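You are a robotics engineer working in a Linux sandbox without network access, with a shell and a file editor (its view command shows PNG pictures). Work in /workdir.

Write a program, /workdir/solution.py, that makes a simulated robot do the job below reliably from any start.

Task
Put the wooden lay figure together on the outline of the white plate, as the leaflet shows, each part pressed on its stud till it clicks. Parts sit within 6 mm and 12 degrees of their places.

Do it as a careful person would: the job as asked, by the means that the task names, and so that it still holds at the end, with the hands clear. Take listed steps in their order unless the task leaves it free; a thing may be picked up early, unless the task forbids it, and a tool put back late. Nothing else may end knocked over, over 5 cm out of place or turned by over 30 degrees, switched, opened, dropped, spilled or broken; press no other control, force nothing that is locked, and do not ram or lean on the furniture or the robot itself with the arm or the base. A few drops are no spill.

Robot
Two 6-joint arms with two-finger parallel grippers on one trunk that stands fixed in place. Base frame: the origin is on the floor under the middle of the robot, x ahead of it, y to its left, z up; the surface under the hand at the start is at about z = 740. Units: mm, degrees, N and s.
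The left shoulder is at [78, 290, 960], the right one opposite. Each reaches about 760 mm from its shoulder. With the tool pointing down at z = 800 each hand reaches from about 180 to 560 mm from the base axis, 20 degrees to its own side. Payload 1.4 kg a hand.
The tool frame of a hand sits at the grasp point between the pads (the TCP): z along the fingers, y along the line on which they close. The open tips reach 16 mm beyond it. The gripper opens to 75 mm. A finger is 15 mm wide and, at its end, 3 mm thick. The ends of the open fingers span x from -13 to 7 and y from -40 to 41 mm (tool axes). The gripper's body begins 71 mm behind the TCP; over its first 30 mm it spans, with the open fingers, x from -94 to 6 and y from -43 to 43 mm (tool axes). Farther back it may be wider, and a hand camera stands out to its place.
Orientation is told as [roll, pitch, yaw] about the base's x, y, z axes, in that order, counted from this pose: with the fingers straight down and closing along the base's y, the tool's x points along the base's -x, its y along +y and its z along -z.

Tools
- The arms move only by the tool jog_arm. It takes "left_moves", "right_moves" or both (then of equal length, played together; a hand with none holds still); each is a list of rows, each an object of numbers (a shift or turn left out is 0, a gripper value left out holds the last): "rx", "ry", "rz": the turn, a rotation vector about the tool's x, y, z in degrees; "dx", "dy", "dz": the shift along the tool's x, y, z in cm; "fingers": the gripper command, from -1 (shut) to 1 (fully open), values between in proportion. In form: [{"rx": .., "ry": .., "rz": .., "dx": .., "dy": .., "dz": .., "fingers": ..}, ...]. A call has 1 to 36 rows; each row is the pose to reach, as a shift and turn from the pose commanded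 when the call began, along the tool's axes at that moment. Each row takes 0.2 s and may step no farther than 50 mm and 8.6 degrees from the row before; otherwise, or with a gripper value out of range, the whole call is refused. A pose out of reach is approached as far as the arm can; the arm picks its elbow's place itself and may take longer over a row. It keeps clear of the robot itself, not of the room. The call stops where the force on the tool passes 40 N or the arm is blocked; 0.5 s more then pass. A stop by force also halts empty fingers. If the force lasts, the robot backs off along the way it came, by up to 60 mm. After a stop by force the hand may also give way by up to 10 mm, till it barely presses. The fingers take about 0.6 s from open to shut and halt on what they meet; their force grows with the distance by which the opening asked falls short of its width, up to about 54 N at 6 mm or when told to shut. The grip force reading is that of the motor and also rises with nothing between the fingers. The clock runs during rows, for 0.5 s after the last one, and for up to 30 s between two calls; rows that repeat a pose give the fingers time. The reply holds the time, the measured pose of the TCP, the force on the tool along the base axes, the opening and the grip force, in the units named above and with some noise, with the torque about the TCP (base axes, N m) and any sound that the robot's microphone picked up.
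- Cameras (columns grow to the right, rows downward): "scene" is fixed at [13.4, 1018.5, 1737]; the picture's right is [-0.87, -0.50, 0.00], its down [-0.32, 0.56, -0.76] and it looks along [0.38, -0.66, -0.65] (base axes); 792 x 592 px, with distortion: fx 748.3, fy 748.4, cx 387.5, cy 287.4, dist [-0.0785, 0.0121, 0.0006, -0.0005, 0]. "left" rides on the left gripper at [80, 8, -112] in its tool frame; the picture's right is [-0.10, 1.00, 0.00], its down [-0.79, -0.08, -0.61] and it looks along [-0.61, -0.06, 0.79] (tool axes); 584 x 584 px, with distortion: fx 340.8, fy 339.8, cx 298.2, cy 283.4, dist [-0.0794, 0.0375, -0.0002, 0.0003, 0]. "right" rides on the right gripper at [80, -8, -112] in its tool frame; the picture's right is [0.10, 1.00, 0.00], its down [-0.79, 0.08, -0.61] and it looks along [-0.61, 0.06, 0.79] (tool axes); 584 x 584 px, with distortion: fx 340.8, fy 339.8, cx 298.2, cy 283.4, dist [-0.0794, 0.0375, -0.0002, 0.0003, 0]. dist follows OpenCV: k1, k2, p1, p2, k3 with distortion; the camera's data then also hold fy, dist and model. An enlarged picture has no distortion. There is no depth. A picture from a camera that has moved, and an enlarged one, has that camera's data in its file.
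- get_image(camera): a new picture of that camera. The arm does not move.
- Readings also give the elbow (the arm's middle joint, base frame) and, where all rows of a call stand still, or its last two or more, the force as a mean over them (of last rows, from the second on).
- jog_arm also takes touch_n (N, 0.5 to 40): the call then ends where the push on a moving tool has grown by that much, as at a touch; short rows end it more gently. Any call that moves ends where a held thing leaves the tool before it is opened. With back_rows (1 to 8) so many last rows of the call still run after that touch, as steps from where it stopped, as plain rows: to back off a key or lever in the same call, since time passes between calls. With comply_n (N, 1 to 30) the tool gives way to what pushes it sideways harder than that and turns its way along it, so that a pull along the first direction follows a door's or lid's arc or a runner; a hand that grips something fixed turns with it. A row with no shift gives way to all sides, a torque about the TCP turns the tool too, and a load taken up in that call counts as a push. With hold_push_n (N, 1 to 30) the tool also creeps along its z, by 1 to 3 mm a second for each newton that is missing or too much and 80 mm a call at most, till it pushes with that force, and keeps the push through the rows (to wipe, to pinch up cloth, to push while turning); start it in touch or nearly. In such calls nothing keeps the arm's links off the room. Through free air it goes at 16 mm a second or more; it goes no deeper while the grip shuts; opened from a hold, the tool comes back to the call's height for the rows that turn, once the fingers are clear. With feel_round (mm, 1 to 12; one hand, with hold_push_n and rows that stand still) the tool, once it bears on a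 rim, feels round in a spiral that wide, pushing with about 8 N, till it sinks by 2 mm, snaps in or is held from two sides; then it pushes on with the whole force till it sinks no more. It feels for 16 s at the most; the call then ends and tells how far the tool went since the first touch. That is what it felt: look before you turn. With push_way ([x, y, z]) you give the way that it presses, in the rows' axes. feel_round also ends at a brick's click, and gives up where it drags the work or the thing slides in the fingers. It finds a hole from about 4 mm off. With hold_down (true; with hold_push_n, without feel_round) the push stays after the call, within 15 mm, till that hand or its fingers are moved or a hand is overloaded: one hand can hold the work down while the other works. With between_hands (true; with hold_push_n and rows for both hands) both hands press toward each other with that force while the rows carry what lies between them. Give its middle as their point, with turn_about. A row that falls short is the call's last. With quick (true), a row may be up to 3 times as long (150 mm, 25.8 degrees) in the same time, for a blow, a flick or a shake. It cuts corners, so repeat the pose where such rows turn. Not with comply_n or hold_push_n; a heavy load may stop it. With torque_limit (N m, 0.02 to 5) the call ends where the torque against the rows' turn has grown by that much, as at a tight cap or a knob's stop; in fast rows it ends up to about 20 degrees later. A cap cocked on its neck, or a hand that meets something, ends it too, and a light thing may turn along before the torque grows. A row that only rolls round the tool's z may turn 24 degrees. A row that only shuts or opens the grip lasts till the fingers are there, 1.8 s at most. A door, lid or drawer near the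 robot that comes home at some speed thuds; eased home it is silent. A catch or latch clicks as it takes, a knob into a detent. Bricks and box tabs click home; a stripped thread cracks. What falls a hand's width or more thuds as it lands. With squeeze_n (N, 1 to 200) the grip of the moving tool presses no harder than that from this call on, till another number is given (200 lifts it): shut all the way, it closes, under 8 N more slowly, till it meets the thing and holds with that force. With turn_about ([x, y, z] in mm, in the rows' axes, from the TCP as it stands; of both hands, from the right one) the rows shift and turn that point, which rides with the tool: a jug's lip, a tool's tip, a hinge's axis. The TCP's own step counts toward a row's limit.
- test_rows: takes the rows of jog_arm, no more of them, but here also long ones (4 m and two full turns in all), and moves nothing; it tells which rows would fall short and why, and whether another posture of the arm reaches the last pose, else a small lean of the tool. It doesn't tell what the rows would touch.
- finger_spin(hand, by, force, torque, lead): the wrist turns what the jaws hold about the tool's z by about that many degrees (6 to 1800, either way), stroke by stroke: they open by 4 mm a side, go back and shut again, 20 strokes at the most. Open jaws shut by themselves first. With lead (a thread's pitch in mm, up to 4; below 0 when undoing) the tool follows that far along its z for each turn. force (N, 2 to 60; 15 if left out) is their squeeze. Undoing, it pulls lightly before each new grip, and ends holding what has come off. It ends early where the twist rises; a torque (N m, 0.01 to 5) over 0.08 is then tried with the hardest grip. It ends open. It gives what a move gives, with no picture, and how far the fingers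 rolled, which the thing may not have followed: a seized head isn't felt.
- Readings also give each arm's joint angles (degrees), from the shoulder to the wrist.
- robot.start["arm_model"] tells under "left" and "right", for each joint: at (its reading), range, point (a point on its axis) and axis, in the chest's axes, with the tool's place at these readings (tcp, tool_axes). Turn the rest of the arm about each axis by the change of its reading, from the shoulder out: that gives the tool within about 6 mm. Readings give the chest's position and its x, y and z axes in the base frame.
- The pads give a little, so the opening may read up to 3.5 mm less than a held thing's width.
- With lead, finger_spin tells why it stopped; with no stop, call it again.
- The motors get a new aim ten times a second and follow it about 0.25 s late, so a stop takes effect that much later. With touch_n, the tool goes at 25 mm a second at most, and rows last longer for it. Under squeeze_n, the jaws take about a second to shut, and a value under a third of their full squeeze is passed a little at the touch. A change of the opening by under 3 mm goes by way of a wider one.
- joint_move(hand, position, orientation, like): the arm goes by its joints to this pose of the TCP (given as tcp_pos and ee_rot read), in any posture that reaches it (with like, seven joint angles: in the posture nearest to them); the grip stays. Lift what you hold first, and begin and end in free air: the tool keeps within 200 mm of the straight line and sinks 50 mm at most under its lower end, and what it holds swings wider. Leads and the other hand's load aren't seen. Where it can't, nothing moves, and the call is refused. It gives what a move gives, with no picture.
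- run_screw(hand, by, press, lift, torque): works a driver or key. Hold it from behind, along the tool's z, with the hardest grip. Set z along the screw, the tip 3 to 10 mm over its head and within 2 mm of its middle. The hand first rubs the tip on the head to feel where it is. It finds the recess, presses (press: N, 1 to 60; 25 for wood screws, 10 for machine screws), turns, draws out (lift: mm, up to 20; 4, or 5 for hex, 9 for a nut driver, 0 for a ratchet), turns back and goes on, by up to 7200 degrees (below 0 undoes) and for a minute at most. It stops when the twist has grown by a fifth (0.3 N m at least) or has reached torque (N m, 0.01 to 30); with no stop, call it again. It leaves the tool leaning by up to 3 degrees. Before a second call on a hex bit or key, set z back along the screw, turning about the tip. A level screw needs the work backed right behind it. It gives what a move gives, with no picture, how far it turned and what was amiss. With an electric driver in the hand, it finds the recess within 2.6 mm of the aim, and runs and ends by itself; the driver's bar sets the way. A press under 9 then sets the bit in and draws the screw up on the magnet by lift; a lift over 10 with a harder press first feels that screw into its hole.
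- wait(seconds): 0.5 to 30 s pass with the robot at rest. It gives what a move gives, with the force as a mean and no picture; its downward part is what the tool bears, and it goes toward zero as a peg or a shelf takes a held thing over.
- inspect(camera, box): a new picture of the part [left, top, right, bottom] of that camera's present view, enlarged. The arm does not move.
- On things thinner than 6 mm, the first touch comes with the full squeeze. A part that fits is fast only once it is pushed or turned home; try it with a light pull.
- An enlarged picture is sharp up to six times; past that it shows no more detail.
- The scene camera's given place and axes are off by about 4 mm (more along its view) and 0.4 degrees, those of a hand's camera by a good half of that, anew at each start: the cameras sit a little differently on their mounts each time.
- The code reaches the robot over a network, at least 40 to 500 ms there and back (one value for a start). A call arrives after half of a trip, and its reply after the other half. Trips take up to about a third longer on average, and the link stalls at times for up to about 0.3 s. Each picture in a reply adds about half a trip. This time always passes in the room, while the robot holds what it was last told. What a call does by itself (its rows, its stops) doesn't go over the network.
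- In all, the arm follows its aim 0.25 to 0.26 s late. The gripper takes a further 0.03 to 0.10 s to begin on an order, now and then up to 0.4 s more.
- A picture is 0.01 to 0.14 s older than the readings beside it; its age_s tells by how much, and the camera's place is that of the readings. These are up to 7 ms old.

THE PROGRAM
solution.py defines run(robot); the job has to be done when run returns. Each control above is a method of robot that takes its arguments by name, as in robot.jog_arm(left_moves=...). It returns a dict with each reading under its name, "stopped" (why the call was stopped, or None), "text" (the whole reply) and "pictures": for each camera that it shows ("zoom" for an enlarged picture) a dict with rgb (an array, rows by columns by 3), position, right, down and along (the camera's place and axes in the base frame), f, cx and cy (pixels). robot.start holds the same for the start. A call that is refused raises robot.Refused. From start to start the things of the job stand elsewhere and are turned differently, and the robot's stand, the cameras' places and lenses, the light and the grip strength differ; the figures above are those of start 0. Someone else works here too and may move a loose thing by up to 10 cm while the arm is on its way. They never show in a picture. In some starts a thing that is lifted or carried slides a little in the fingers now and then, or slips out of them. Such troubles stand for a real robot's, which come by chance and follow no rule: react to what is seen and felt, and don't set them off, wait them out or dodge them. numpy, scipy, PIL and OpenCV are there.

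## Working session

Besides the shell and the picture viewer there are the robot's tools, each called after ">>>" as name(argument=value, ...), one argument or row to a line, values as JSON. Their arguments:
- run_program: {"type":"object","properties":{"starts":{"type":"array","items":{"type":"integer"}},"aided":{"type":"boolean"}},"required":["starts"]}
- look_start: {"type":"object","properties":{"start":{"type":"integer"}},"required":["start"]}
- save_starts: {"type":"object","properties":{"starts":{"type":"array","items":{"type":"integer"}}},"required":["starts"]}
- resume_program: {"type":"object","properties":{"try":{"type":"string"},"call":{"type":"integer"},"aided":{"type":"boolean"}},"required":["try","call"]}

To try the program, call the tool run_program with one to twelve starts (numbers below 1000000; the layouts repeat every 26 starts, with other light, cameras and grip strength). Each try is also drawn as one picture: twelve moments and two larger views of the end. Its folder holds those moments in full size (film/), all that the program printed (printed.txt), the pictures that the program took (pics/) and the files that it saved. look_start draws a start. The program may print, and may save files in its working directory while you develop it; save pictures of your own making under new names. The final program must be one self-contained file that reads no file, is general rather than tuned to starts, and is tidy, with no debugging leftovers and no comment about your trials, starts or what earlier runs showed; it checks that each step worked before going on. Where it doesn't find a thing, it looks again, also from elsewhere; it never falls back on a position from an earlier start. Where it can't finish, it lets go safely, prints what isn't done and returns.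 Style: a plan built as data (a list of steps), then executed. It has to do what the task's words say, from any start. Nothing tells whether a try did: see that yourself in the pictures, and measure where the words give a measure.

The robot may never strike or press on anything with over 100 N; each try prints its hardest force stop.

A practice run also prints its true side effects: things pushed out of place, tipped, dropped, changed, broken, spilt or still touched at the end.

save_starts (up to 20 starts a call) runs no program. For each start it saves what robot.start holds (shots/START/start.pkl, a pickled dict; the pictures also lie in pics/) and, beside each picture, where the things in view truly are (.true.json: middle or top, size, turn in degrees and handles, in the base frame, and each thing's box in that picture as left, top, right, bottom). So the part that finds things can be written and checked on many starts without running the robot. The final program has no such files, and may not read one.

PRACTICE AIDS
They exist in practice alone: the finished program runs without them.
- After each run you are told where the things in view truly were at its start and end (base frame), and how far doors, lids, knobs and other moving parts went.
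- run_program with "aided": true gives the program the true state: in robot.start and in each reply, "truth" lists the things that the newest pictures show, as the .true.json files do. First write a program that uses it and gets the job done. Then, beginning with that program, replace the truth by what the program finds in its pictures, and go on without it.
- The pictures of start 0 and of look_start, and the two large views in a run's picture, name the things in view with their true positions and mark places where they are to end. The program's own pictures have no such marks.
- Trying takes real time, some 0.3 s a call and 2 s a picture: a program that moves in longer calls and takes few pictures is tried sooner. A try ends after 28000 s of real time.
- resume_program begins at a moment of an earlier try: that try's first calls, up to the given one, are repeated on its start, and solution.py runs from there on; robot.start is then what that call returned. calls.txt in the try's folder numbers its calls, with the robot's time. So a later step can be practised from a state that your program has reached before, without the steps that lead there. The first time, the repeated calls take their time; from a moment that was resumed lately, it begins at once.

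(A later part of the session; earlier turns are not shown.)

View /workdir/tmp/m.png

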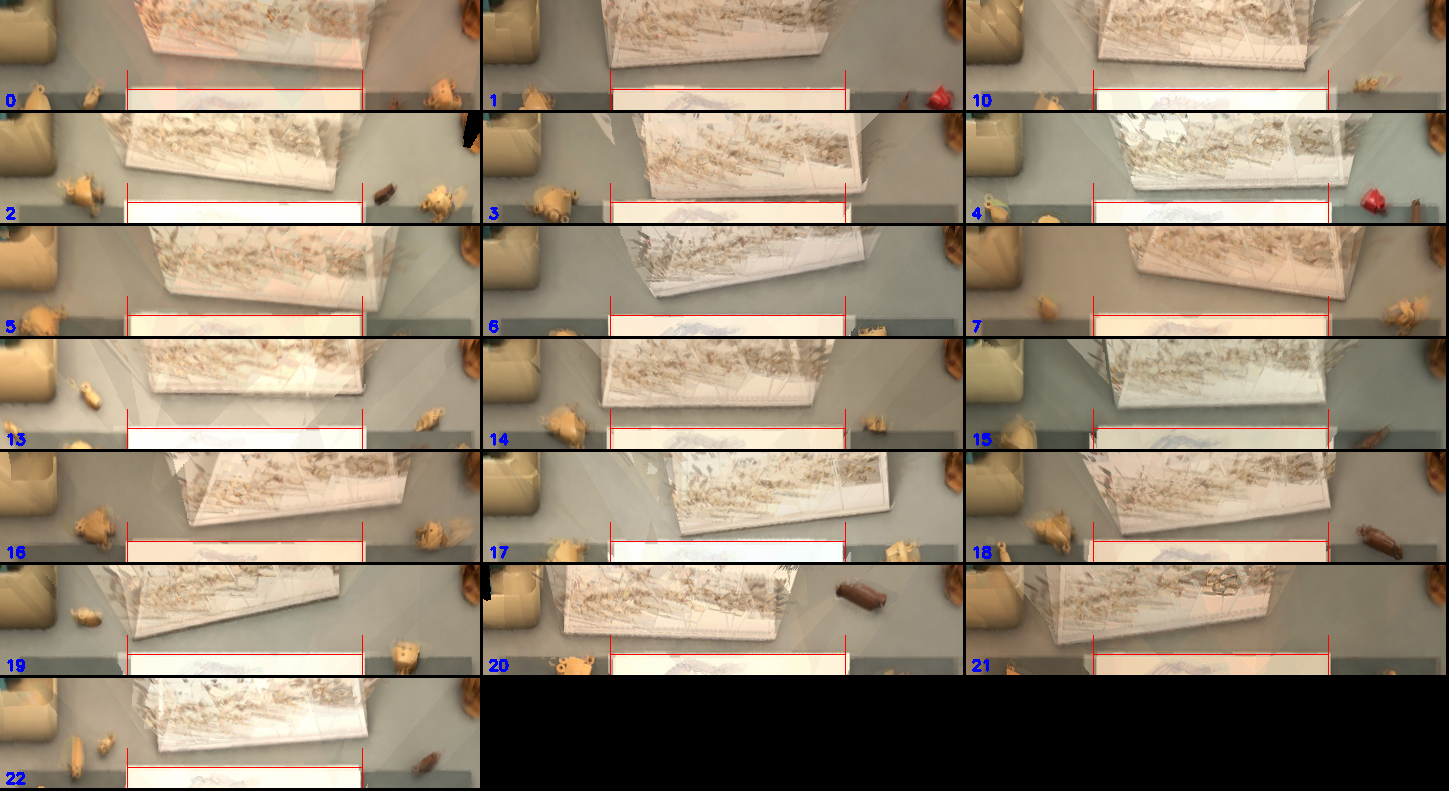

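```bash
cd /workdir; wc -l src/*.py dev/*.py; ls runs | tail -15; cat src/h_grasp.py
```

```text
    89 src/a_geometry.py
   264 src/b_kit.py
    99 src/c_arm.py
   201 src/d_vision.py
   253 src/e_motion.py
   117 src/f_plate.py
   129 src/g_sight.py
   347 src/h_grasp.py
   272 src/i_world.py
   265 src/j_hands.py
   411 src/k_job.py
    21 dev/aid.py
    15 dev/brief.py
     4 dev/build.py
   111 dev/drive.py
     6 dev/ed.py
    31 dev/ex.py
    42 dev/kin.py
    46 dev/lab.py
    17 dev/load.py
    13 dev/loads.py
     8 dev/m.py
    91 dev/mock.py
    15 dev/poses.py
    26 dev/recs.py
   103 dev/shape0.py
    18 dev/surv.py
  3014 total
027_start4
027_start5
027_start6
027_start7
027_start9
028_start13
028_start14
028_start15
028_start16
028_start17
028_start18
028_start19
028_start20
028_start21
028_start22


# ------------------------------------------------------------------------------------------- choosing grasps

ROOM_CORNERS = (130, -800), (980, 800)  # of the part of the table that matters
ROOMS = np.array([0, 1, 2, 3.5, 5, 8])  # free room round the fingers
ROOM_COST = np.array([np.inf, 6, 2.5, 1, .3, 0])
GAPS = np.array([2.5, 4.5, 8])  # between each finger and the part when the gripper is opened for it
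LEANS = np.array([-38, -30, -20, -10, 0, 10, 20, 30, 38, 45, 50])  # about the closing line; above 0 the camera goes down
SEAT_ROLLS = np.array([0, -4, 4, -7, 7])  # an eye still slips over its stud when rolled this much, which adds reach
REGRASP_COST = 7.
AWKWARD = 16.  # a part whose best grasp costs more is first slid to a better place
OVERTURNED = 42.  # a part that is tilted by more is turned upright by passing it from hand to hand
MEETING_ROOM = (330, -70, 860), (450, 70, 990)  # corners of the space in which the hands meet


class Relief:
    """The heights of things, mm by mm, and how much room points have above them."""

    def __init__(self, low, high, floor):
        self.low = np.array(low)
        self.heights = np.full((np.array(high) - self.low)[::-1], floor, np.float32)

    def cells(self, points):
        columns, rows = np.moveaxis((points[..., :2] - self.low + .5).astype(int), -1, 0)
        return rows.clip(0, self.heights.shape[0] - 1), columns.clip(0, self.heights.shape[1] - 1)

    def add_slab(self, corners):
        mask = cv2.fillConvexPoly(np.zeros(self.heights.shape, np.uint8), np.c_[self.cells(corners)[::-1]].astype(np.int32), 1)
        np.maximum(self.heights, corners[0, 2], out=self.heights, where=mask > 0)

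    def add(self, shape, T):
        points = apply(T, shape.skin)
        np.maximum.at(self.heights, self.cells(points), points[:, 2].astype(np.float32))

    @cached_property
    def widened(self):
        return [cv2.dilate(self.heights, disc(room)) for room in ROOMS[1:]]

    def sunk(self, points):
        """For each set of points, how far it would have to rise to be clear."""
        return (self.heights[self.cells(points)] - points[..., 2]).max(-1)

    def room(self, points, above=1.2):
        """For each set of points, which of ROOMS is free round all of them."""
        cells = self.cells(points)
        return sum((points[..., 2] - above > heights[cells]).all(-1) for heights in self.widened)


def relief_of(bench, plate, things):
    relief = Relief(*ROOM_CORNERS, TABLE_TOP)

    def slab(T, low, high, z):
        relief.add_slab(apply(T, np.array([[*low, z], [high[0], low[1], z], [*high, z], [low[0], high[1], z]])))

    slab(bench.frame, bench.low, bench.high, BOARD_TOP - PLATE_TOP)
    slab(plate, PLATE_CORNERS[0], PLATE_CORNERS[2], 0)
    for back in range(0, 100, 20):  # the leaflet stands behind the plate and leans back
        slab(bench.frame, (PLATE_CORNERS[0, 0], bench.high[1] + 18 + back), (PLATE_CORNERS[2, 0], 400), 30 + 2.6 * back)
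    for shape, T in things:
        relief.add(shape, T)
    return relief


def pinch(at, yaw, lean, depth=4.5):
    """The tool with its lowest tip at the height of a point, and so many mm of the end of its pads centred on it."""
    R = turn(yaw * Z) @ turn(-lean * Y) @ DOWN
    edges = np.array([[FINGER[0, 1], 0, FINGER[0, 0]], [FINGER[1, 1], 0, FINGER[1, 0]], [FINGER[1, 2], 0, FINGER[1, 0]],
                      [FINGER[0, 2], 0, FINGER[0, 0]]], float)
    rim = along(edges, .5)[0] @ R.T
    end = rim[rim[:, 2] < rim[:, 2].min() + depth]
    return pose(R, np.array(at) - [*(end[:, :2].min(0) + end[:, :2].max(0)) / 2, end[:, 2].min()])


@dataclass
class Grasps:
    T: np.ndarray  # the tool in the part's frame
    width: np.ndarray
    cost: np.ndarray
    seat_cost: np.ndarray  # on top of that, for seating the part with this grasp
    room: np.ndarray  # that the part itself leaves, for each of GAPS

    def __getitem__(self, k):
        return Grasps(*(field[k] for field in vars(self).values()))

    def points(self, T, gaps=GAPS):
        """Points of the gripper for each grasp and each of the gaps, with the part at the pose T."""
        shares = np.minimum((self.width[:, None] + 2 * gaps) / FULL_OPENING, 1)[..., None, None]
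        return apply((T @ self.T)[:, None], gripper_points(0) + shares * (gripper_points(FULL_OPENING) - gripper_points(0)))

    @staticmethod
    def of(shape, rows, T=HERE, floor=0.):
        """Grasps from rows of pose, width and costs, on a shape that lies at the pose T."""
        own = Relief(T[:2, 3].astype(int) - 160, T[:2, 3].astype(int) + 160, floor)
        own.add(shape, T)
        grasps = Grasps(*map(np.array, zip(*rows)), None)
        return replace(grasps, room=own.room(grasps.points(T)))

    @staticmethod
    def held(load, shorts):
        """A grasp as it has turned out, with the part let go so much short of its place."""
        grasps = Grasps.of(load.part, [(shifted(load.tool, short * Z), load.width + 1.5, short, load.seat_cost) for short in shorts])
        grasps.room[:] = [2, 3, 3]
        return grasps

    @staticmethod
    def at(shape, sites, T=HERE, floor=0.):
        """The grasps that the shape leaves room for.  A site: point, yaw, width, cost and cost for seating."""
        rows = [(inv(T) @ pinch(at, yaw + flip, lean), width, cost + (lean / 30) ** 2, seat + (max(lean - 15, 0) / 9) ** 2)
                for at, yaw, width, cost, seat in sites for flip in (0, 180) for lean in LEANS]
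        grasps = Grasps.of(shape, rows, T, floor)
        return grasps[grasps.room.max(1) > 0]

    def rate(self, arm, T, relief):
        """The cost of each grasp on the part at the pose T, and the opening to come with."""
        cost, opening = reach_cost(arm.slack(T @ self.T)), np.zeros(len(self.T))
        k = np.flatnonzero(np.isfinite(cost))
        rooms = np.minimum(relief.room(self[k].points(T)), self.room[k])
        cost[k] += ROOM_COST[rooms.max(1)]
        opening[k] = np.minimum(self.width[k] + 2 * GAPS[rooms.argmax(1)], FULL_OPENING)
        return cost, opening

    def rate_seat(self, arm, T, relief, spare=2.):
        """The cost of seating the part at the pose T with each grasp, the roll to do it at, and the opening to let go with."""
        seats = np.array([T @ seat_roll(roll) for roll in SEAT_ROLLS])
        tools = seats[:, None] @ self.T
        costs = 2 * reach_cost(np.minimum(arm.slack(tools), arm.slack(shifted(tools, 20 * Z))) - spare)
        costs += (SEAT_ROLLS[:, None] / 2.5) ** 2
        best, cost, rooms = costs.argmin(0), costs.min(0) + self.seat_cost, np.zeros((len(self.T), 2), int)
        k = np.flatnonzero(np.isfinite(cost))
        rooms[k] = relief.room(self[k].points(seats[best[k]], GAPS[:2]))
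        return cost + .7 * ROOM_COST[rooms[:, 0]], SEAT_ROLLS[best], self.width + 2 * np.where(rooms[:, 1] > 1, GAPS[1], GAPS[0])

    def rate_beside(self, held, width):
        """The cost of each grasp while the other gripper, that wide, holds the part at the pose held."""
        opening = round(width + 2 * GAPS[1])
        points = self.points(HERE)[:, 1]
        coming = np.concatenate([points, points - 15 * self.T[:, None, :3, 2]], 1)
        room = outside_gripper(apply(inv(held), coming), opening)
        for own in np.unique(self.width[room > 2].round()):
            k = np.flatnonzero((self.width.round() == own) & (room > 2))
            room[k] = np.minimum(room[k], outside_gripper(apply(inv(self.T[k]) @ held, gripper_points(opening)), own + 2 * GAPS[1]))
        return np.where(room > 2, self.cost + ROOM_COST[self.room[:, 1]] + (8 - room).clip(0), np.inf)


def seat_roll(roll):
    return turned_about(EYE_BOTTOM * Z, turn(roll * X))


def reach_cost(slack):
    return np.where(slack > 2.5, (17 - slack).clip(0) ** 2 / 25, np.inf)


@lru_cache(maxsize=None)
def grasps_of(part):
    """Where an upright part can be held: across its body, by its eye, a lug or a stud, or lengthwise."""
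    never, sites = np.inf, []
    if part.kind == "pelvis":
        sites += [((6, 0, z), 0, 54, extra, 0) for z, extra in ((3.5, 0), (7, 1))]
        sites += [((6, 0, 4), yaw, 56, 6, never) for yaw in (-18, 18)]
        sites += [((-2.5, y, 9.3), 90, 35, 5, never) for y in (-10, 0, 10)]
    else:
        xs, widths = part.plan[:8:-1].T
        slopes = np.abs(np.gradient(widths, xs))
        for k in {widths[:7].argmax(), *(i for i in (2, 4, 6) if slopes[i] < .22)}:
            width = 2 * np.interp(xs[k] + np.array([-4, 0, 4]), xs, widths).max()
            sites += [((xs[k], 0, z), 0, width, 8 * slopes[k] + extra, xs[k] / 25) for z, extra in ((3, 0), (6, 1.2), (9, 4))]
        k = widths[:7].argmax()
        sites += [((xs[k], 0, 3.5), yaw, 2 * widths[k] + 1, 6, never) for yaw in (-20, 20)]
        sites += [((0, 0, 9.4), yaw, 2 * LUG_RADIUS, 2 + abs(yaw) / 20, .5) for yaw in (-30, -15, 0, 15, 30)]
        far = part.length + LUG_RADIUS * bool(part.studs)
        if far + LUG_RADIUS < 62 and len(part.studs) < 2:
            sites += [(((far - LUG_RADIUS) / 2, 0, 3), 90 + yaw, far + LUG_RADIUS, 3 + abs(yaw) / 4, never) for yaw in (-12, 0, 12)]
    for x, y, _ in part.studs:
        towards = np.degrees(np.arctan2(y, x - part.middle[0]))
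        sites += [((x, y, 2.6), towards + yaw, 2 * LUG_RADIUS, 3 + abs(yaw) / 20, never) for yaw in (-30, 0, 30)]
        sites += [((x, y, 9.2), towards + yaw, 2 * STUD_RADIUS, 6, never) for yaw in range(-90, 90, 30)]
    return Grasps.at(part, sites)


def grasps_overturned(part, T):
    """Grasps from above on a part that lies on its side or its back: across its body, its eye or a lug, or lengthwise."""
    points, sites = apply(T, part.skin), []
    floor, first, last = points[:, 2].min(), part.plan[:, 0].min(), part.plan[:, 0].max()
    body = [[x, 0, 8.5] for x in np.linspace(first, last, 7)[2:6]]
    ends = [[x, y, 4] for x, y, _ in part.studs] + [[0, 0, 11.5]] * (part.kind != "pelvis")
    ways, tries = [way for way in T[:3, 1:3].T if abs(way[2]) < .8], []  # tries: the closing line, the place, its skew and a cost
    for way in ways[:1] if abs(T[2, 0]) < .3 else ways:
        tries += [(way, place, 0, 0) for place in body] + [(way, place, 0, 2) for place in ends]
        tries += [(way, body[1], skew, 6) for skew in (-22, 22)]
    if abs(T[2, 0]) < .3 and len(part.studs) < 2:
        tries += [(T[:3, 0], [part.middle[0], 0, z], skew, 3 + abs(skew) / 4) for z in ([7.6] if part.studs else [9, 12])
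                  for skew in (-12, 0, 12)]
    for way, place, skew, cost in tries:
        x, y, z = apply(T, place)
        yaw, top = np.degrees(np.arctan2(way[1], way[0])) - 90, points[norm(points[:, :2] - [x, y], axis=1) < 6, 2].max()
        frame = level_pose(x, y, max(floor + 3.5, z - 6, top - 18), yaw)
        local = apply(inv(frame), points)
        across = local[(np.abs(local[:, 0]) < 7) & (local[:, 2] > 0), 1]
        if np.ptp(across) < 64:
            sites.append((apply(frame, Y * (across.min() + across.max()) / 2), yaw + skew, np.ptp(across), cost, np.inf))
    return Grasps.at(part, sites, T, floor)


def grasps_for(part, T):
    return grasps_of(part) if tilt(T) < OVERTURNED else grasps_overturned(part, T)


def pushed(part, T, at, way):
    """The poses that a part passes through while a point of it is pushed along the way."""
    poses = [T]
    for _ in range(5):
        point = apply(poses[-1], at)
        lever = point - apply(poses[-1], part.middle)
        angle = np.degrees(np.cross(lever, way / 5)[2] / (lever @ lever + part.radius ** 2 / 3))
        poses.append(shifted(turned_about(point, turn(angle * Z)) @ poses[-1], way / 5))
    return np.array(poses[1:])


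def slides_for(part, T, arms, bench, plate, around):
    """Pushes that would make a part easier to grasp: their costs, the part's point to push and the way.

    around is the relief without the part.  A part goes up a step only where it rests on its edge already.
    """
    def beyond_reach(P):
        return max(norm(np.abs(apply(P, part.middle)[:2]) - [60, 300]) - 580, 0)

    grasps, corners, found = grasps_for(part, T), apply(T, part.corners), []
    on_edge = (bench.level(corners, plate) > corners[:, 2].min() + 5).mean() > .15
    ways = np.multiply.outer([20, 35, 70], turn(np.outer(np.arange(0, 360, 30), Z)) @ X).reshape(-1, 3)
    for aside, way in product((0, -.5, .5), ways):
        at = part.middle + aside * part.radius * X
        poses = pushed(part, T, at, way)
        on_way, end = apply(poses, part.corners[::2]), poses[-1]
        climbs, flat = (bench.level(on_way, plate) - on_way[..., 2]).max() > 5, bench.flat_under(on_way[-1], plate, 3)
        if apply(inv(bench.frame), on_way[-1])[:, 1].min() < bench.low[1] + 10 or climbs and not on_edge:
            continue
        if flat and tilt(T) < OVERTURNED:
            end = level_pose(*end[:3, 3], heading(end))
        end = bench.rested(part, end, plate)
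        ends = [turned_about(apply(end, part.middle), turn(angle * Z)) @ end for angle in (-25, 0, 25)]
        cost = np.mean([min(25, *((grasps.cost + grasps.rate(arm, P, around)[0]).min() for arm in arms)) for P in ends])
        if cost < 20 or beyond_reach(end) < beyond_reach(T) - 8:
            blocked = (around.heights[around.cells(on_way)] - np.maximum(bench.level(on_way, plate), on_way[..., 2])).max() > 5
            found.append((cost + beyond_reach(end) / 10 + norm(way) / 30 + 3 * abs(aside) + 2 * climbs + 12 * blocked + 6 * ~flat, at, way))
    return sorted(found, key=lambda f: f[0])


def pusher(arm, point, top, way, around, relief):
    """The cost and the pose from which the shut fingers best push a point of a part, which is that high, along the way."""
    bearing = np.degrees(np.arctan2(point[1] - 300 * SIDE[arm.hand], point[0] - 60))
    veer, lean, spin, behind = (a.reshape(-1, 1) for a in np.meshgrid(
        [-30, -15, 0, 15, 30], [0, 20, 35, 45, 50, 55], [-108, -90, -45, 0, 45, 90, 108], np.arange(6, 60, 3)))
    R = turn((bearing + veer) * Z) @ turn(-lean * Y) @ turn(spin * Z) @ DOWN
    tools = pose(R, point - behind * unit(way) - R @ (FINGER_TIP * Z))
    k = np.flatnonzero(arm.slack(tools) > 0)
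    tools, points = tools[k], apply(tools[k], gripper_points(0))
    others = np.max([around.sunk(points + share * way) for share in np.linspace(0, 1, 7)], axis=0) + 4
    rise = np.maximum(relief.sunk(points) + 1, others)[:, None] * Z
    meets = relief.sunk(points + rise[:, None] + 10 * unit(way)) > 2
    hook = np.minimum(top - apply(tools, FINGER_TIP * Z)[:, 2] - rise[:, 2], 10)
    slack = np.min([arm.slack(shifted(tools, rise + by)) for by in (0 * Z, 30 * Z, way)], axis=0)
    costs = reach_cost(slack) + 1.5 * (10 - hook) + (lean / 30 + np.abs(spin) / 90 + np.abs(veer) / 30 + behind / 40)[k, 0]
    options = zip(np.where(meets & (hook > 2), costs, np.inf), shifted(tools, rise))
    return min(options, key=lambda option: option[0], default=(np.inf, None))


def apart(arm, tool):
    """Where a hand comes from to meet the other one."""
    return shifted(tool @ pose(p=-70 * Z), 60 * SIDE[arm.hand] * Y)


def meeting(part, giver, held, width, taker):
    """How a part that is held so can best be passed on: the cost, the part's pose and the taker's grasp."""
    def cost_for(arm, tools):
        wrist = SIDE[arm.hand] * apply(tools, [-HAND_OFFSET, 0, -HAND_LENGTH])[:, 1]
        costs, k = np.full(len(tools), np.inf), np.flatnonzero(wrist > 70)
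        low = apply(tools[k], gripper_points(FULL_OPENING)[::3])[..., 2].min(1)
        slack = np.minimum(arm.slack(tools[k]), arm.slack(apart(arm, tools[k])))
        costs[k] = np.where(low > PLATE_TOP + 45, reach_cost(.7 * slack) + (170 - wrist[k]).clip(0) / 40, np.inf)
        return costs

    turns = Rotation.random(6000, random_state=0).as_matrix()
    poses = pose(turns, np.random.default_rng(0).uniform(*MEETING_ROOM, (len(turns), 3)) - turns @ part.middle)
    giving = cost_for(giver, poses @ held)
    poses, giving = poses[np.isfinite(giving)], giving[np.isfinite(giving)]
    grasps = grasps_of(part)
    beside = grasps.rate_beside(held, width)
    best = np.argsort(beside)[:80]
    costs = giving + np.array([cost_for(taker, poses @ grasps.T[k]) + beside[k] for k in best])
    k, i = np.unravel_index(costs.argmin(), costs.shape)
    return costs[k, i], poses[i], grasps[best[k]]


def free_spots(part, bench, plate, things, keep_free=None):
    """Poses in which the part could lie flat and clear of the rest, and a cost for each.

    With keep_free, a later pose of the plate, they are off the plate and off its way there.
    """
    taken = Relief(*ROOM_CORNERS, 0)
    for shape, T in [(PLATE, plate)] + things:
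        taken.add(shape, T)
    for share in np.linspace(0, 1, 4) if keep_free is not None else ():
        taken.add_slab(apply(blend(plate, keep_free, share), np.c_[PLATE_CORNERS, np.zeros(4)]))
    distance = cv2.distanceTransform((taken.heights == 0).astype(np.uint8), cv2.DIST_L2, 3)
    middles = bench.grid(np.arange(bench.low[0] - 110, bench.high[0] + 110, 21.), np.arange(bench.low[1] + 15, bench.high[1] - 10, 17.),
                         PLATE_TOP).reshape(-1, 3)
    middles = middles[distance[taken.cells(middles)] > 20]
    turns = turn(np.outer(np.arange(0, 360, 22.5), Z))
    poses = pose(turns, middles[:, None] - turns @ (part.middle * [1, 1, 0])).reshape(-1, 4, 4)
    flat = part.corners[:, :2]
    rim = apply(poses, along(np.c_[flat[ConvexHull(flat).vertices[::4]]] @ np.eye(2, 3), 12)[0])
    room = distance[taken.cells(rim)].min(1)
    good = (room > 13) & bench.flat_under(rim, plate, 7) & (apply(inv(bench.frame), rim)[..., 1].min(1) > bench.low[1] + 5)
    poses[:, 2, 3] = bench.level(rim[:, 0], plate)
    return poses[good], (32 - room[good]).clip(0) / 8


def best_spot(spots, relief, first, second):
    """The cheapest spot to put a part on with one of the first grasps, for taking it up with one of the second.

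    Each of the two is a list of arm, grasps and their costs.  Gives the total cost, the spot, and the first
    grasp as its arm, index and opening.
    """
    poses, bound = spots[0], spots[1].copy()
    for choices in (first, second) if second else (first,):
        bound += np.min([(costs + reach_cost(arm.slack(poses[:, None] @ grasps.T))).min(1) for arm, grasps, costs in choices], axis=0)
    best = np.inf, None, None
    for k in np.argsort(bound)[:120]:
        if bound[k] >= best[0] - .3:
            break
        total, chosen = spots[1][k], []
        for choices in (first, second) if second else (first,):
            rated = [(arm, costs, *grasps.rate(arm, poses[k], relief)) for arm, grasps, costs in choices]
            arm, costs, extra, opening = min(rated, key=lambda r: (r[1] + r[2]).min())
            i = (costs + extra).argmin()
            total += costs[i] + extra[i]
            chosen.append((arm, i, opening[i]))
        if total < best[0]:
            best = total, poses[k], chosen[0]
    return best


def shortlist(arms, grasps, costs, most=36):
    """For each arm that has any, its cheapest grasps with their costs."""
    picks = [np.argsort(c)[:min(most, np.isfinite(c).sum())] for c in costs]
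    return [(arm, grasps[k], c[k]) for arm, c, k in zip(arms, costs, picks) if len(k)]
```

```bash
cd /workdir; cat src/i_world.py
```

```text
# ------------------------------------------------------------------------------- keeping track of the things

CARRY_HEIGHT = PLATE_TOP + 40  # of the lowest point of the gripper and its load
FARTHEST = 770.  # from a shoulder, that a part can be fetched from
FLAT, ASLANT, IN_HAND = (1, 1, 8, 5, 5, 2), (10, 10, 10, 5, 5, 3), (5, 5, 5, 3, 3, 3)  # how freely a fit may move a part


class Setback(Exception):
    """A move didn't come off; a fresh look may mend it."""


@dataclass
class Load:
    part: Part
    tool: np.ndarray  # in the part's frame
    width: float  # between the fingers
    seat_cost: float

    def at(self, arm):
        return arm.tool @ inv(self.tool)


class World:
    """The arms, and what is known of the plate and the parts."""

    def __init__(self, robot):
        self.robot, self.belief, self.sounds = robot, Belief(), []
        self.arms = [Arm(robot, hand, self.belief, self.sounds) for hand in SIDE]
        self.bench = self.busy = None
        self.loose = {}  # poses of the loose parts
        self.placed = {}  # poses of the parts of the figure, in the plate's frame
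        self.load = None  # in the busy hand

    @property
    def plate(self):
        return self.belief.plate

    def things(self, but=None):
        poses = {name: self.plate @ T for name, T in self.placed.items()} | self.loose
        return [(PARTS[name], T) for name, T in poses.items() if name != but]

    def relief(self, but=None):
        return relief_of(self.bench, self.plate, [(PLATE, self.plate)] + self.things(but))

    def arm_near(self, point):
        return self.arms[int(point[1] < 0)]

    def travel(self, arm, goal, opening=None):
        """Goes up, across and down to the goal, with the other arm out of the way."""
        if self.busy not in (None, arm):
            self.park(self.busy)
        self.busy = arm
        if arm.slack(goal) < -1:
            raise Setback(f"a place is out of the {arm.hand} arm's reach")
        points = gripper_points(FULL_OPENING)
        if self.load:
            points = np.vstack([points, apply(inv(self.load.tool), self.load.part.corners[::10])])
        clear = max([CARRY_HEIGHT] + [apply(T, part.corners)[:, 2].max() + 15 for part, T in self.things()])

        def lowest(T):
            return apply(T, points)[:, 2].min()

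        def at_height(T, height):
            moved = shifted(T, Z * (max(height, clear) - lowest(T)))
            return moved if lowest(T) < clear or arm.slack(moved) > 3 else T

        start, end = (at_height(T, lowest(T)) for T in (arm.tool, goal))
        across = arm.swing(start, end)
        shares = np.linspace(0, 1, len(across) + 1)[1:]
        heights = lowest(start) + shares * (lowest(end) - lowest(start))
        relief, routes = relief_of(self.bench, self.plate, []) if self.bench else None, []
        for back in range(0, 200, 30):  # bowed towards the robot as far as it takes to pass the leaflet
            path = np.array([at_height(shifted(T, -back * np.sin(np.pi * s) * X), h) for T, s, h in zip(across, shares, heights)])
            near = relief.room(apply(path[:-1], points)) < len(ROOMS) - 1 if relief else False
            routes.append((np.sum(near + 2 * (arm.slack(path[:-1]) < -2)), back, path))
            if not np.any(near):
                break
        path = min(routes)[2]
        rise = [start, start] if gap(start, arm.tool)[0] > 3 else []
        fall = [end, goal] if gap(end, goal)[0] > 3 else []
        if arm.line(*rise, *path, *fall, pace=46, opening=opening, after=len(rise)):
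            return
        if self.load or "left the tool" not in arm.reply["text"]:
            raise Setback(f"the {arm.hand} arm was stopped on its way")
        self.travel(arm, goal, opening)

    def park(self, arm):
        self.busy = arm
        self.travel(arm, pose(DOWN, [250, 450 * SIDE[arm.hand], 960]))
        self.busy = None

    def sight_plate(self, arm, view, reach, doubt=0., bare_first=False):
        """Learns from where plate and figure, or else the bare plate, show in the view, up to reach mm from where they should."""
        plate, bare = self.plate, [(PLATE, HERE)]
        ways = [(bare + [(PARTS[name], T) for name, T in self.placed.items()], [(PARTS[name], T) for name, T in self.loose.items()])]
        if self.placed:
            ways.insert(0 if bare_first else 1, (bare, self.things()))
        sigma, pixels = (4, 4, 4, 12, 12, 12), reach * view.f / max(view.T[2, 3] - PLATE_TOP, 80)
        for group, others in ways:
            options = dict(pivot=apply(inv(plate), arm.tool[:3, 3]), others=others)
            fits = [view.fit(group, plate, sigma, (12, 8, 6, 4, 3, 2), **options)] if reach <= 8 else []
            if not fits or fits[0].share < .68:
                fits.append(view.search(group, plate, sigma, np.clip(pixels, 24, 130), **options))
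            fit = max(fits, key=lambda f: f.share)
            if fit.share > .55 and fit.seen > 120:
                self.belief.place_plate(plate, doubt)
                arm.sight_plate(fit)
                view.T = arm.tool @ arm.camera
                return True
        return False

    def facing(self):
        """The yaw at which a hand's picture shows the plate's long side level."""
        return (heading(self.plate) + 180) % 180 - 90

    def view_from_above(self, point, distance, arm=None, row=125):
        arm = arm or self.arm_near(point)
        self.travel(arm, arm.viewpoint(point, distance, self.facing(), row), None if self.load else FULL_OPENING)
        return arm

    def find_plate(self):
        def scene():
            height, width = self.robot.start["pictures"]["scene"]["rgb"].shape[:2]
            return View(self.robot.inspect(camera="scene", box=[0, 0, width, height])["pictures"]["zoom"])

        views = [scene()]
        for arm in self.arms:
            self.park(arm)
        fit = fit_plate(views + [scene()], (.01, .01, 3, 8, 8, .01))
        self.belief.place_plate(fit.T)
        for arm in self.arms:
            if fit.share < .4:
                self.travel(arm, arm.viewpoint(np.array([560, 60 * SIDE[arm.hand], PLATE_TOP]), 430, 0, 170))
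                fit = fit_plate([arm.look()], (5, 5, 5, 20, 20, 20))
                self.belief.place_plate(fit.T, 25)
        if fit.share < .4:
            raise Setback("the plate is not to be seen")

    def calibrate(self, arm):
        """Looks at the plate from a few places to learn how the arm's readings are off."""
        side, found, sightings = SIDE[arm.hand] * Y, False, 0
        for offset, distance, yaw in ((60, 300, 0), (130, 220, -30), (0, 230, -10), (90, 380, 10)):
            target = self.plate[:3, 3] + offset * side - 30 * X
            self.travel(arm, arm.viewpoint(target, distance, self.facing() + yaw * SIDE[arm.hand], 190), FULL_OPENING)
            found = found or arm.find_fingers()
            sightings += self.sight_plate(arm, arm.look(np.array([.1, 0, .9, .8]) * arm.lens[2]), 10 if sightings else 55)
            if found and sightings >= 2:
                return
        if sightings < 2:
            raise Setback(f"the {arm.hand} hand doesn't see the plate")

    def lookouts(self):
        """Arms and points to look at that cover the table round the plate."""
        middle = self.bench.frame[:3, 3] if self.bench else self.plate[:3, 3]
        return [(arm, middle + [ahead, aside * SIDE[arm.hand], -9]) for arm in self.arms
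                for ahead, aside in ((-190, 60), (-190, 340), (30, 340))]

    def overview(self, arm, point, distance=430):
        self.view_from_above(point, distance, arm)
        self.sight_plate(arm, arm.look_at(apply(self.plate, np.c_[PLATE_CORNERS, np.zeros(4)]), 0), 6)
        return arm.look()

    def survey(self):
        """Finds the board and all the loose parts."""
        views = [self.overview(arm, point) for arm, point in self.lookouts()]
        self.bench = self.bench or Bench(views, self.plate)
        self.loose = {}
        names = [name for name in PARTS if name not in self.placed]
        records, done = [], []
        for spot in sorted((spot for view in views for spot in self.spots_in(view)), key=lambda s: (self.remote(s), s[1])):
            if len(self.loose) == len(names):
                break
            if any(norm(spot - other) < 14 for other in done) or any(
                    norm(apply(T, part.corners)[:, :2] - spot[:2], axis=1).min() < 13 for part, T in self.things()):
                continue
            done.append(spot)
            records.append(self.study(spot, names))
            scores = np.array([[record[n].score if n in record else 0 for n in names] for record in records])
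            self.loose = {names[j]: records[i][names[j]].T for i, j in zip(*linear_sum_assignment(scores, maximize=True))
                          if scores[i, j] > 0}

    def remote(self, point):
        """Whether a point lies well behind the board, among the things that have no part in the job."""
        return self.bench.outside(point, self.plate)[0] > 65 and apply(inv(self.bench.frame), point)[1] > self.bench.high[1] + 65

    def spots_in(self, view, split=False):
        spots = unexplained(view, self.bench, self.plate, self.things(), split)
        return [spot for spot in spots if norm(np.abs(spot[:2]) - [60, 300]) < FARTHEST]

    def study(self, spot, names):
        """Looks closely at a spot and gives the fits of those of the named parts that may be what lies there."""
        arm = self.busy
        if arm:
            f, centre, size = arm.lens
            camera = arm.tool @ arm.camera
            local, ray = apply(inv(camera), spot), spot - camera[:3, 3]
            column, row = (local[:2] / local[2] * f + centre) / size
            room = 50 * f / local[2] / size
        if not arm or not (room < column < 1 - room and room < row < .43 - room / 2 and unit(ray)[2] < -.72 and norm(ray) < 500):
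            arm = self.view_from_above(spot + [0, 70, 0], 370)
        view = arm.look_at(spot + ring((0, 0), 62, 0, 8), 0)
        found = []
        for least, crowded in ((WARM, False), (2 * WARM, False), (WARM, True)):  # wood casts a faint warm glow on the plate
            found.append(Patch(view, spot, self.bench, self.plate, self.things(), least, crowded).recognise(names))
            if any(fit.share > .6 and fit.score > .7 for fit in found[-1].values()):
                break
        fits, stricter = max(found, key=lambda fits: max((fit.score for fit in fits.values()), default=0)), .08 * self.remote(spot)
        return {name: fit for name, fit in fits.items() if fit.score > .6 + stricter and fit.share > .45 + stricter}

    def search(self, name, near):
        """Looks for a part that isn't where it was: near a point first, then everywhere."""
        self.loose.pop(name, None)
        lookouts = [(None, near, 330), (None, near - 60 * X, 450)] + [(*lookout, 430) for lookout in self.lookouts()]
        for split in (False, True):
            tried = []
            for arm, point, distance in lookouts:
                view = self.overview(arm or self.arm_near(point), point, distance)
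                spots = [s for s in self.spots_in(view, split) if not self.remote(s) or norm(s - near) < 110]
                for spot in sorted(spots, key=lambda s: norm(s - near)):
                    if sum(norm(spot - other) < 18 for other in tried) < 2:
                        tried.append(spot)
                        self.identify(spot)
                        if name in self.loose:
                            return
            if split:
                self.survey()
                if name in self.loose:
                    return
        raise Setback(f"the {name} is not to be found")

    def identify(self, spot):
        """Takes note of the loose part at a spot, be it one that is missing or one that was moved there."""
        fits = self.study(spot, [name for name in PARTS if name not in self.placed])
        name = max(fits, key=lambda n: fits[n].score + .08 * (n not in self.loose), default=None)
        if name and (name not in self.loose or fits[name].score > .72):
            self.loose[name] = fits[name].T

    def refit(self, view, name, T, reach):
        """The pose of a part that should lie within reach mm of T, or None."""
        part = PARTS[name]
        flat = tilt(T) < 4 and self.bench.flat_under(apply(T, part.corners), self.plate, 1)
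        if flat:
            T = level_pose(*T[:2, 3], self.bench.level(T[:3, 3], self.plate), heading(T))
        pixels = reach * view.f / norm(T[:3, 3] - view.T[:3, 3])
        fit = view.search([(part, HERE)], T, FLAT if flat else ASLANT, min(pixels, 90), .62, others=self.things(name))
        return fit.T if fit.share > .48 and fit.seen > 40 else None

    def refit_load(self, arm, view):
        """Measures how the part sits in the hand, and keeps it from being taken for something behind it."""
        part, grasp = self.load.part, self.load.tool
        tool, pivot = view.T @ inv(arm.camera), apply(grasp, 10 * Z)
        T, group = tool @ inv(grasp), [(part, HERE)]

        def fitted(start, coarse=()):
            return view.fit(group, start, IN_HAND, (*coarse, 4, 3, 2, 2), pivot=pivot)

        def better(fit, other):
            return other if other.share > fit.share + .04 else fit

        fit = better(fitted(T), fitted(T, (12, 8, 6, 4)))
        turns = [0 * X] + [angle * axis for angle in (12, -12, 25, -25, 42, -42) for axis in (tool[:3, 1], T[:3, 0], T[:3, 2])]
        for k, way in enumerate(turns):
            if fit.share > (.58 if k else .66):
                break
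            start = turned_about(apply(T, pivot), turn(way)) @ T
            fit = better(fit, fitted(view.search(group, start, np.multiply(IN_HAND, 2), 40, .66, pivot=pivot).T))
        if fit.share > .5:
            self.load.tool = inv(fit.T) @ tool
        view.blind.append((part, inv(self.load.tool @ arm.camera)))
        return fit.share > .5
```

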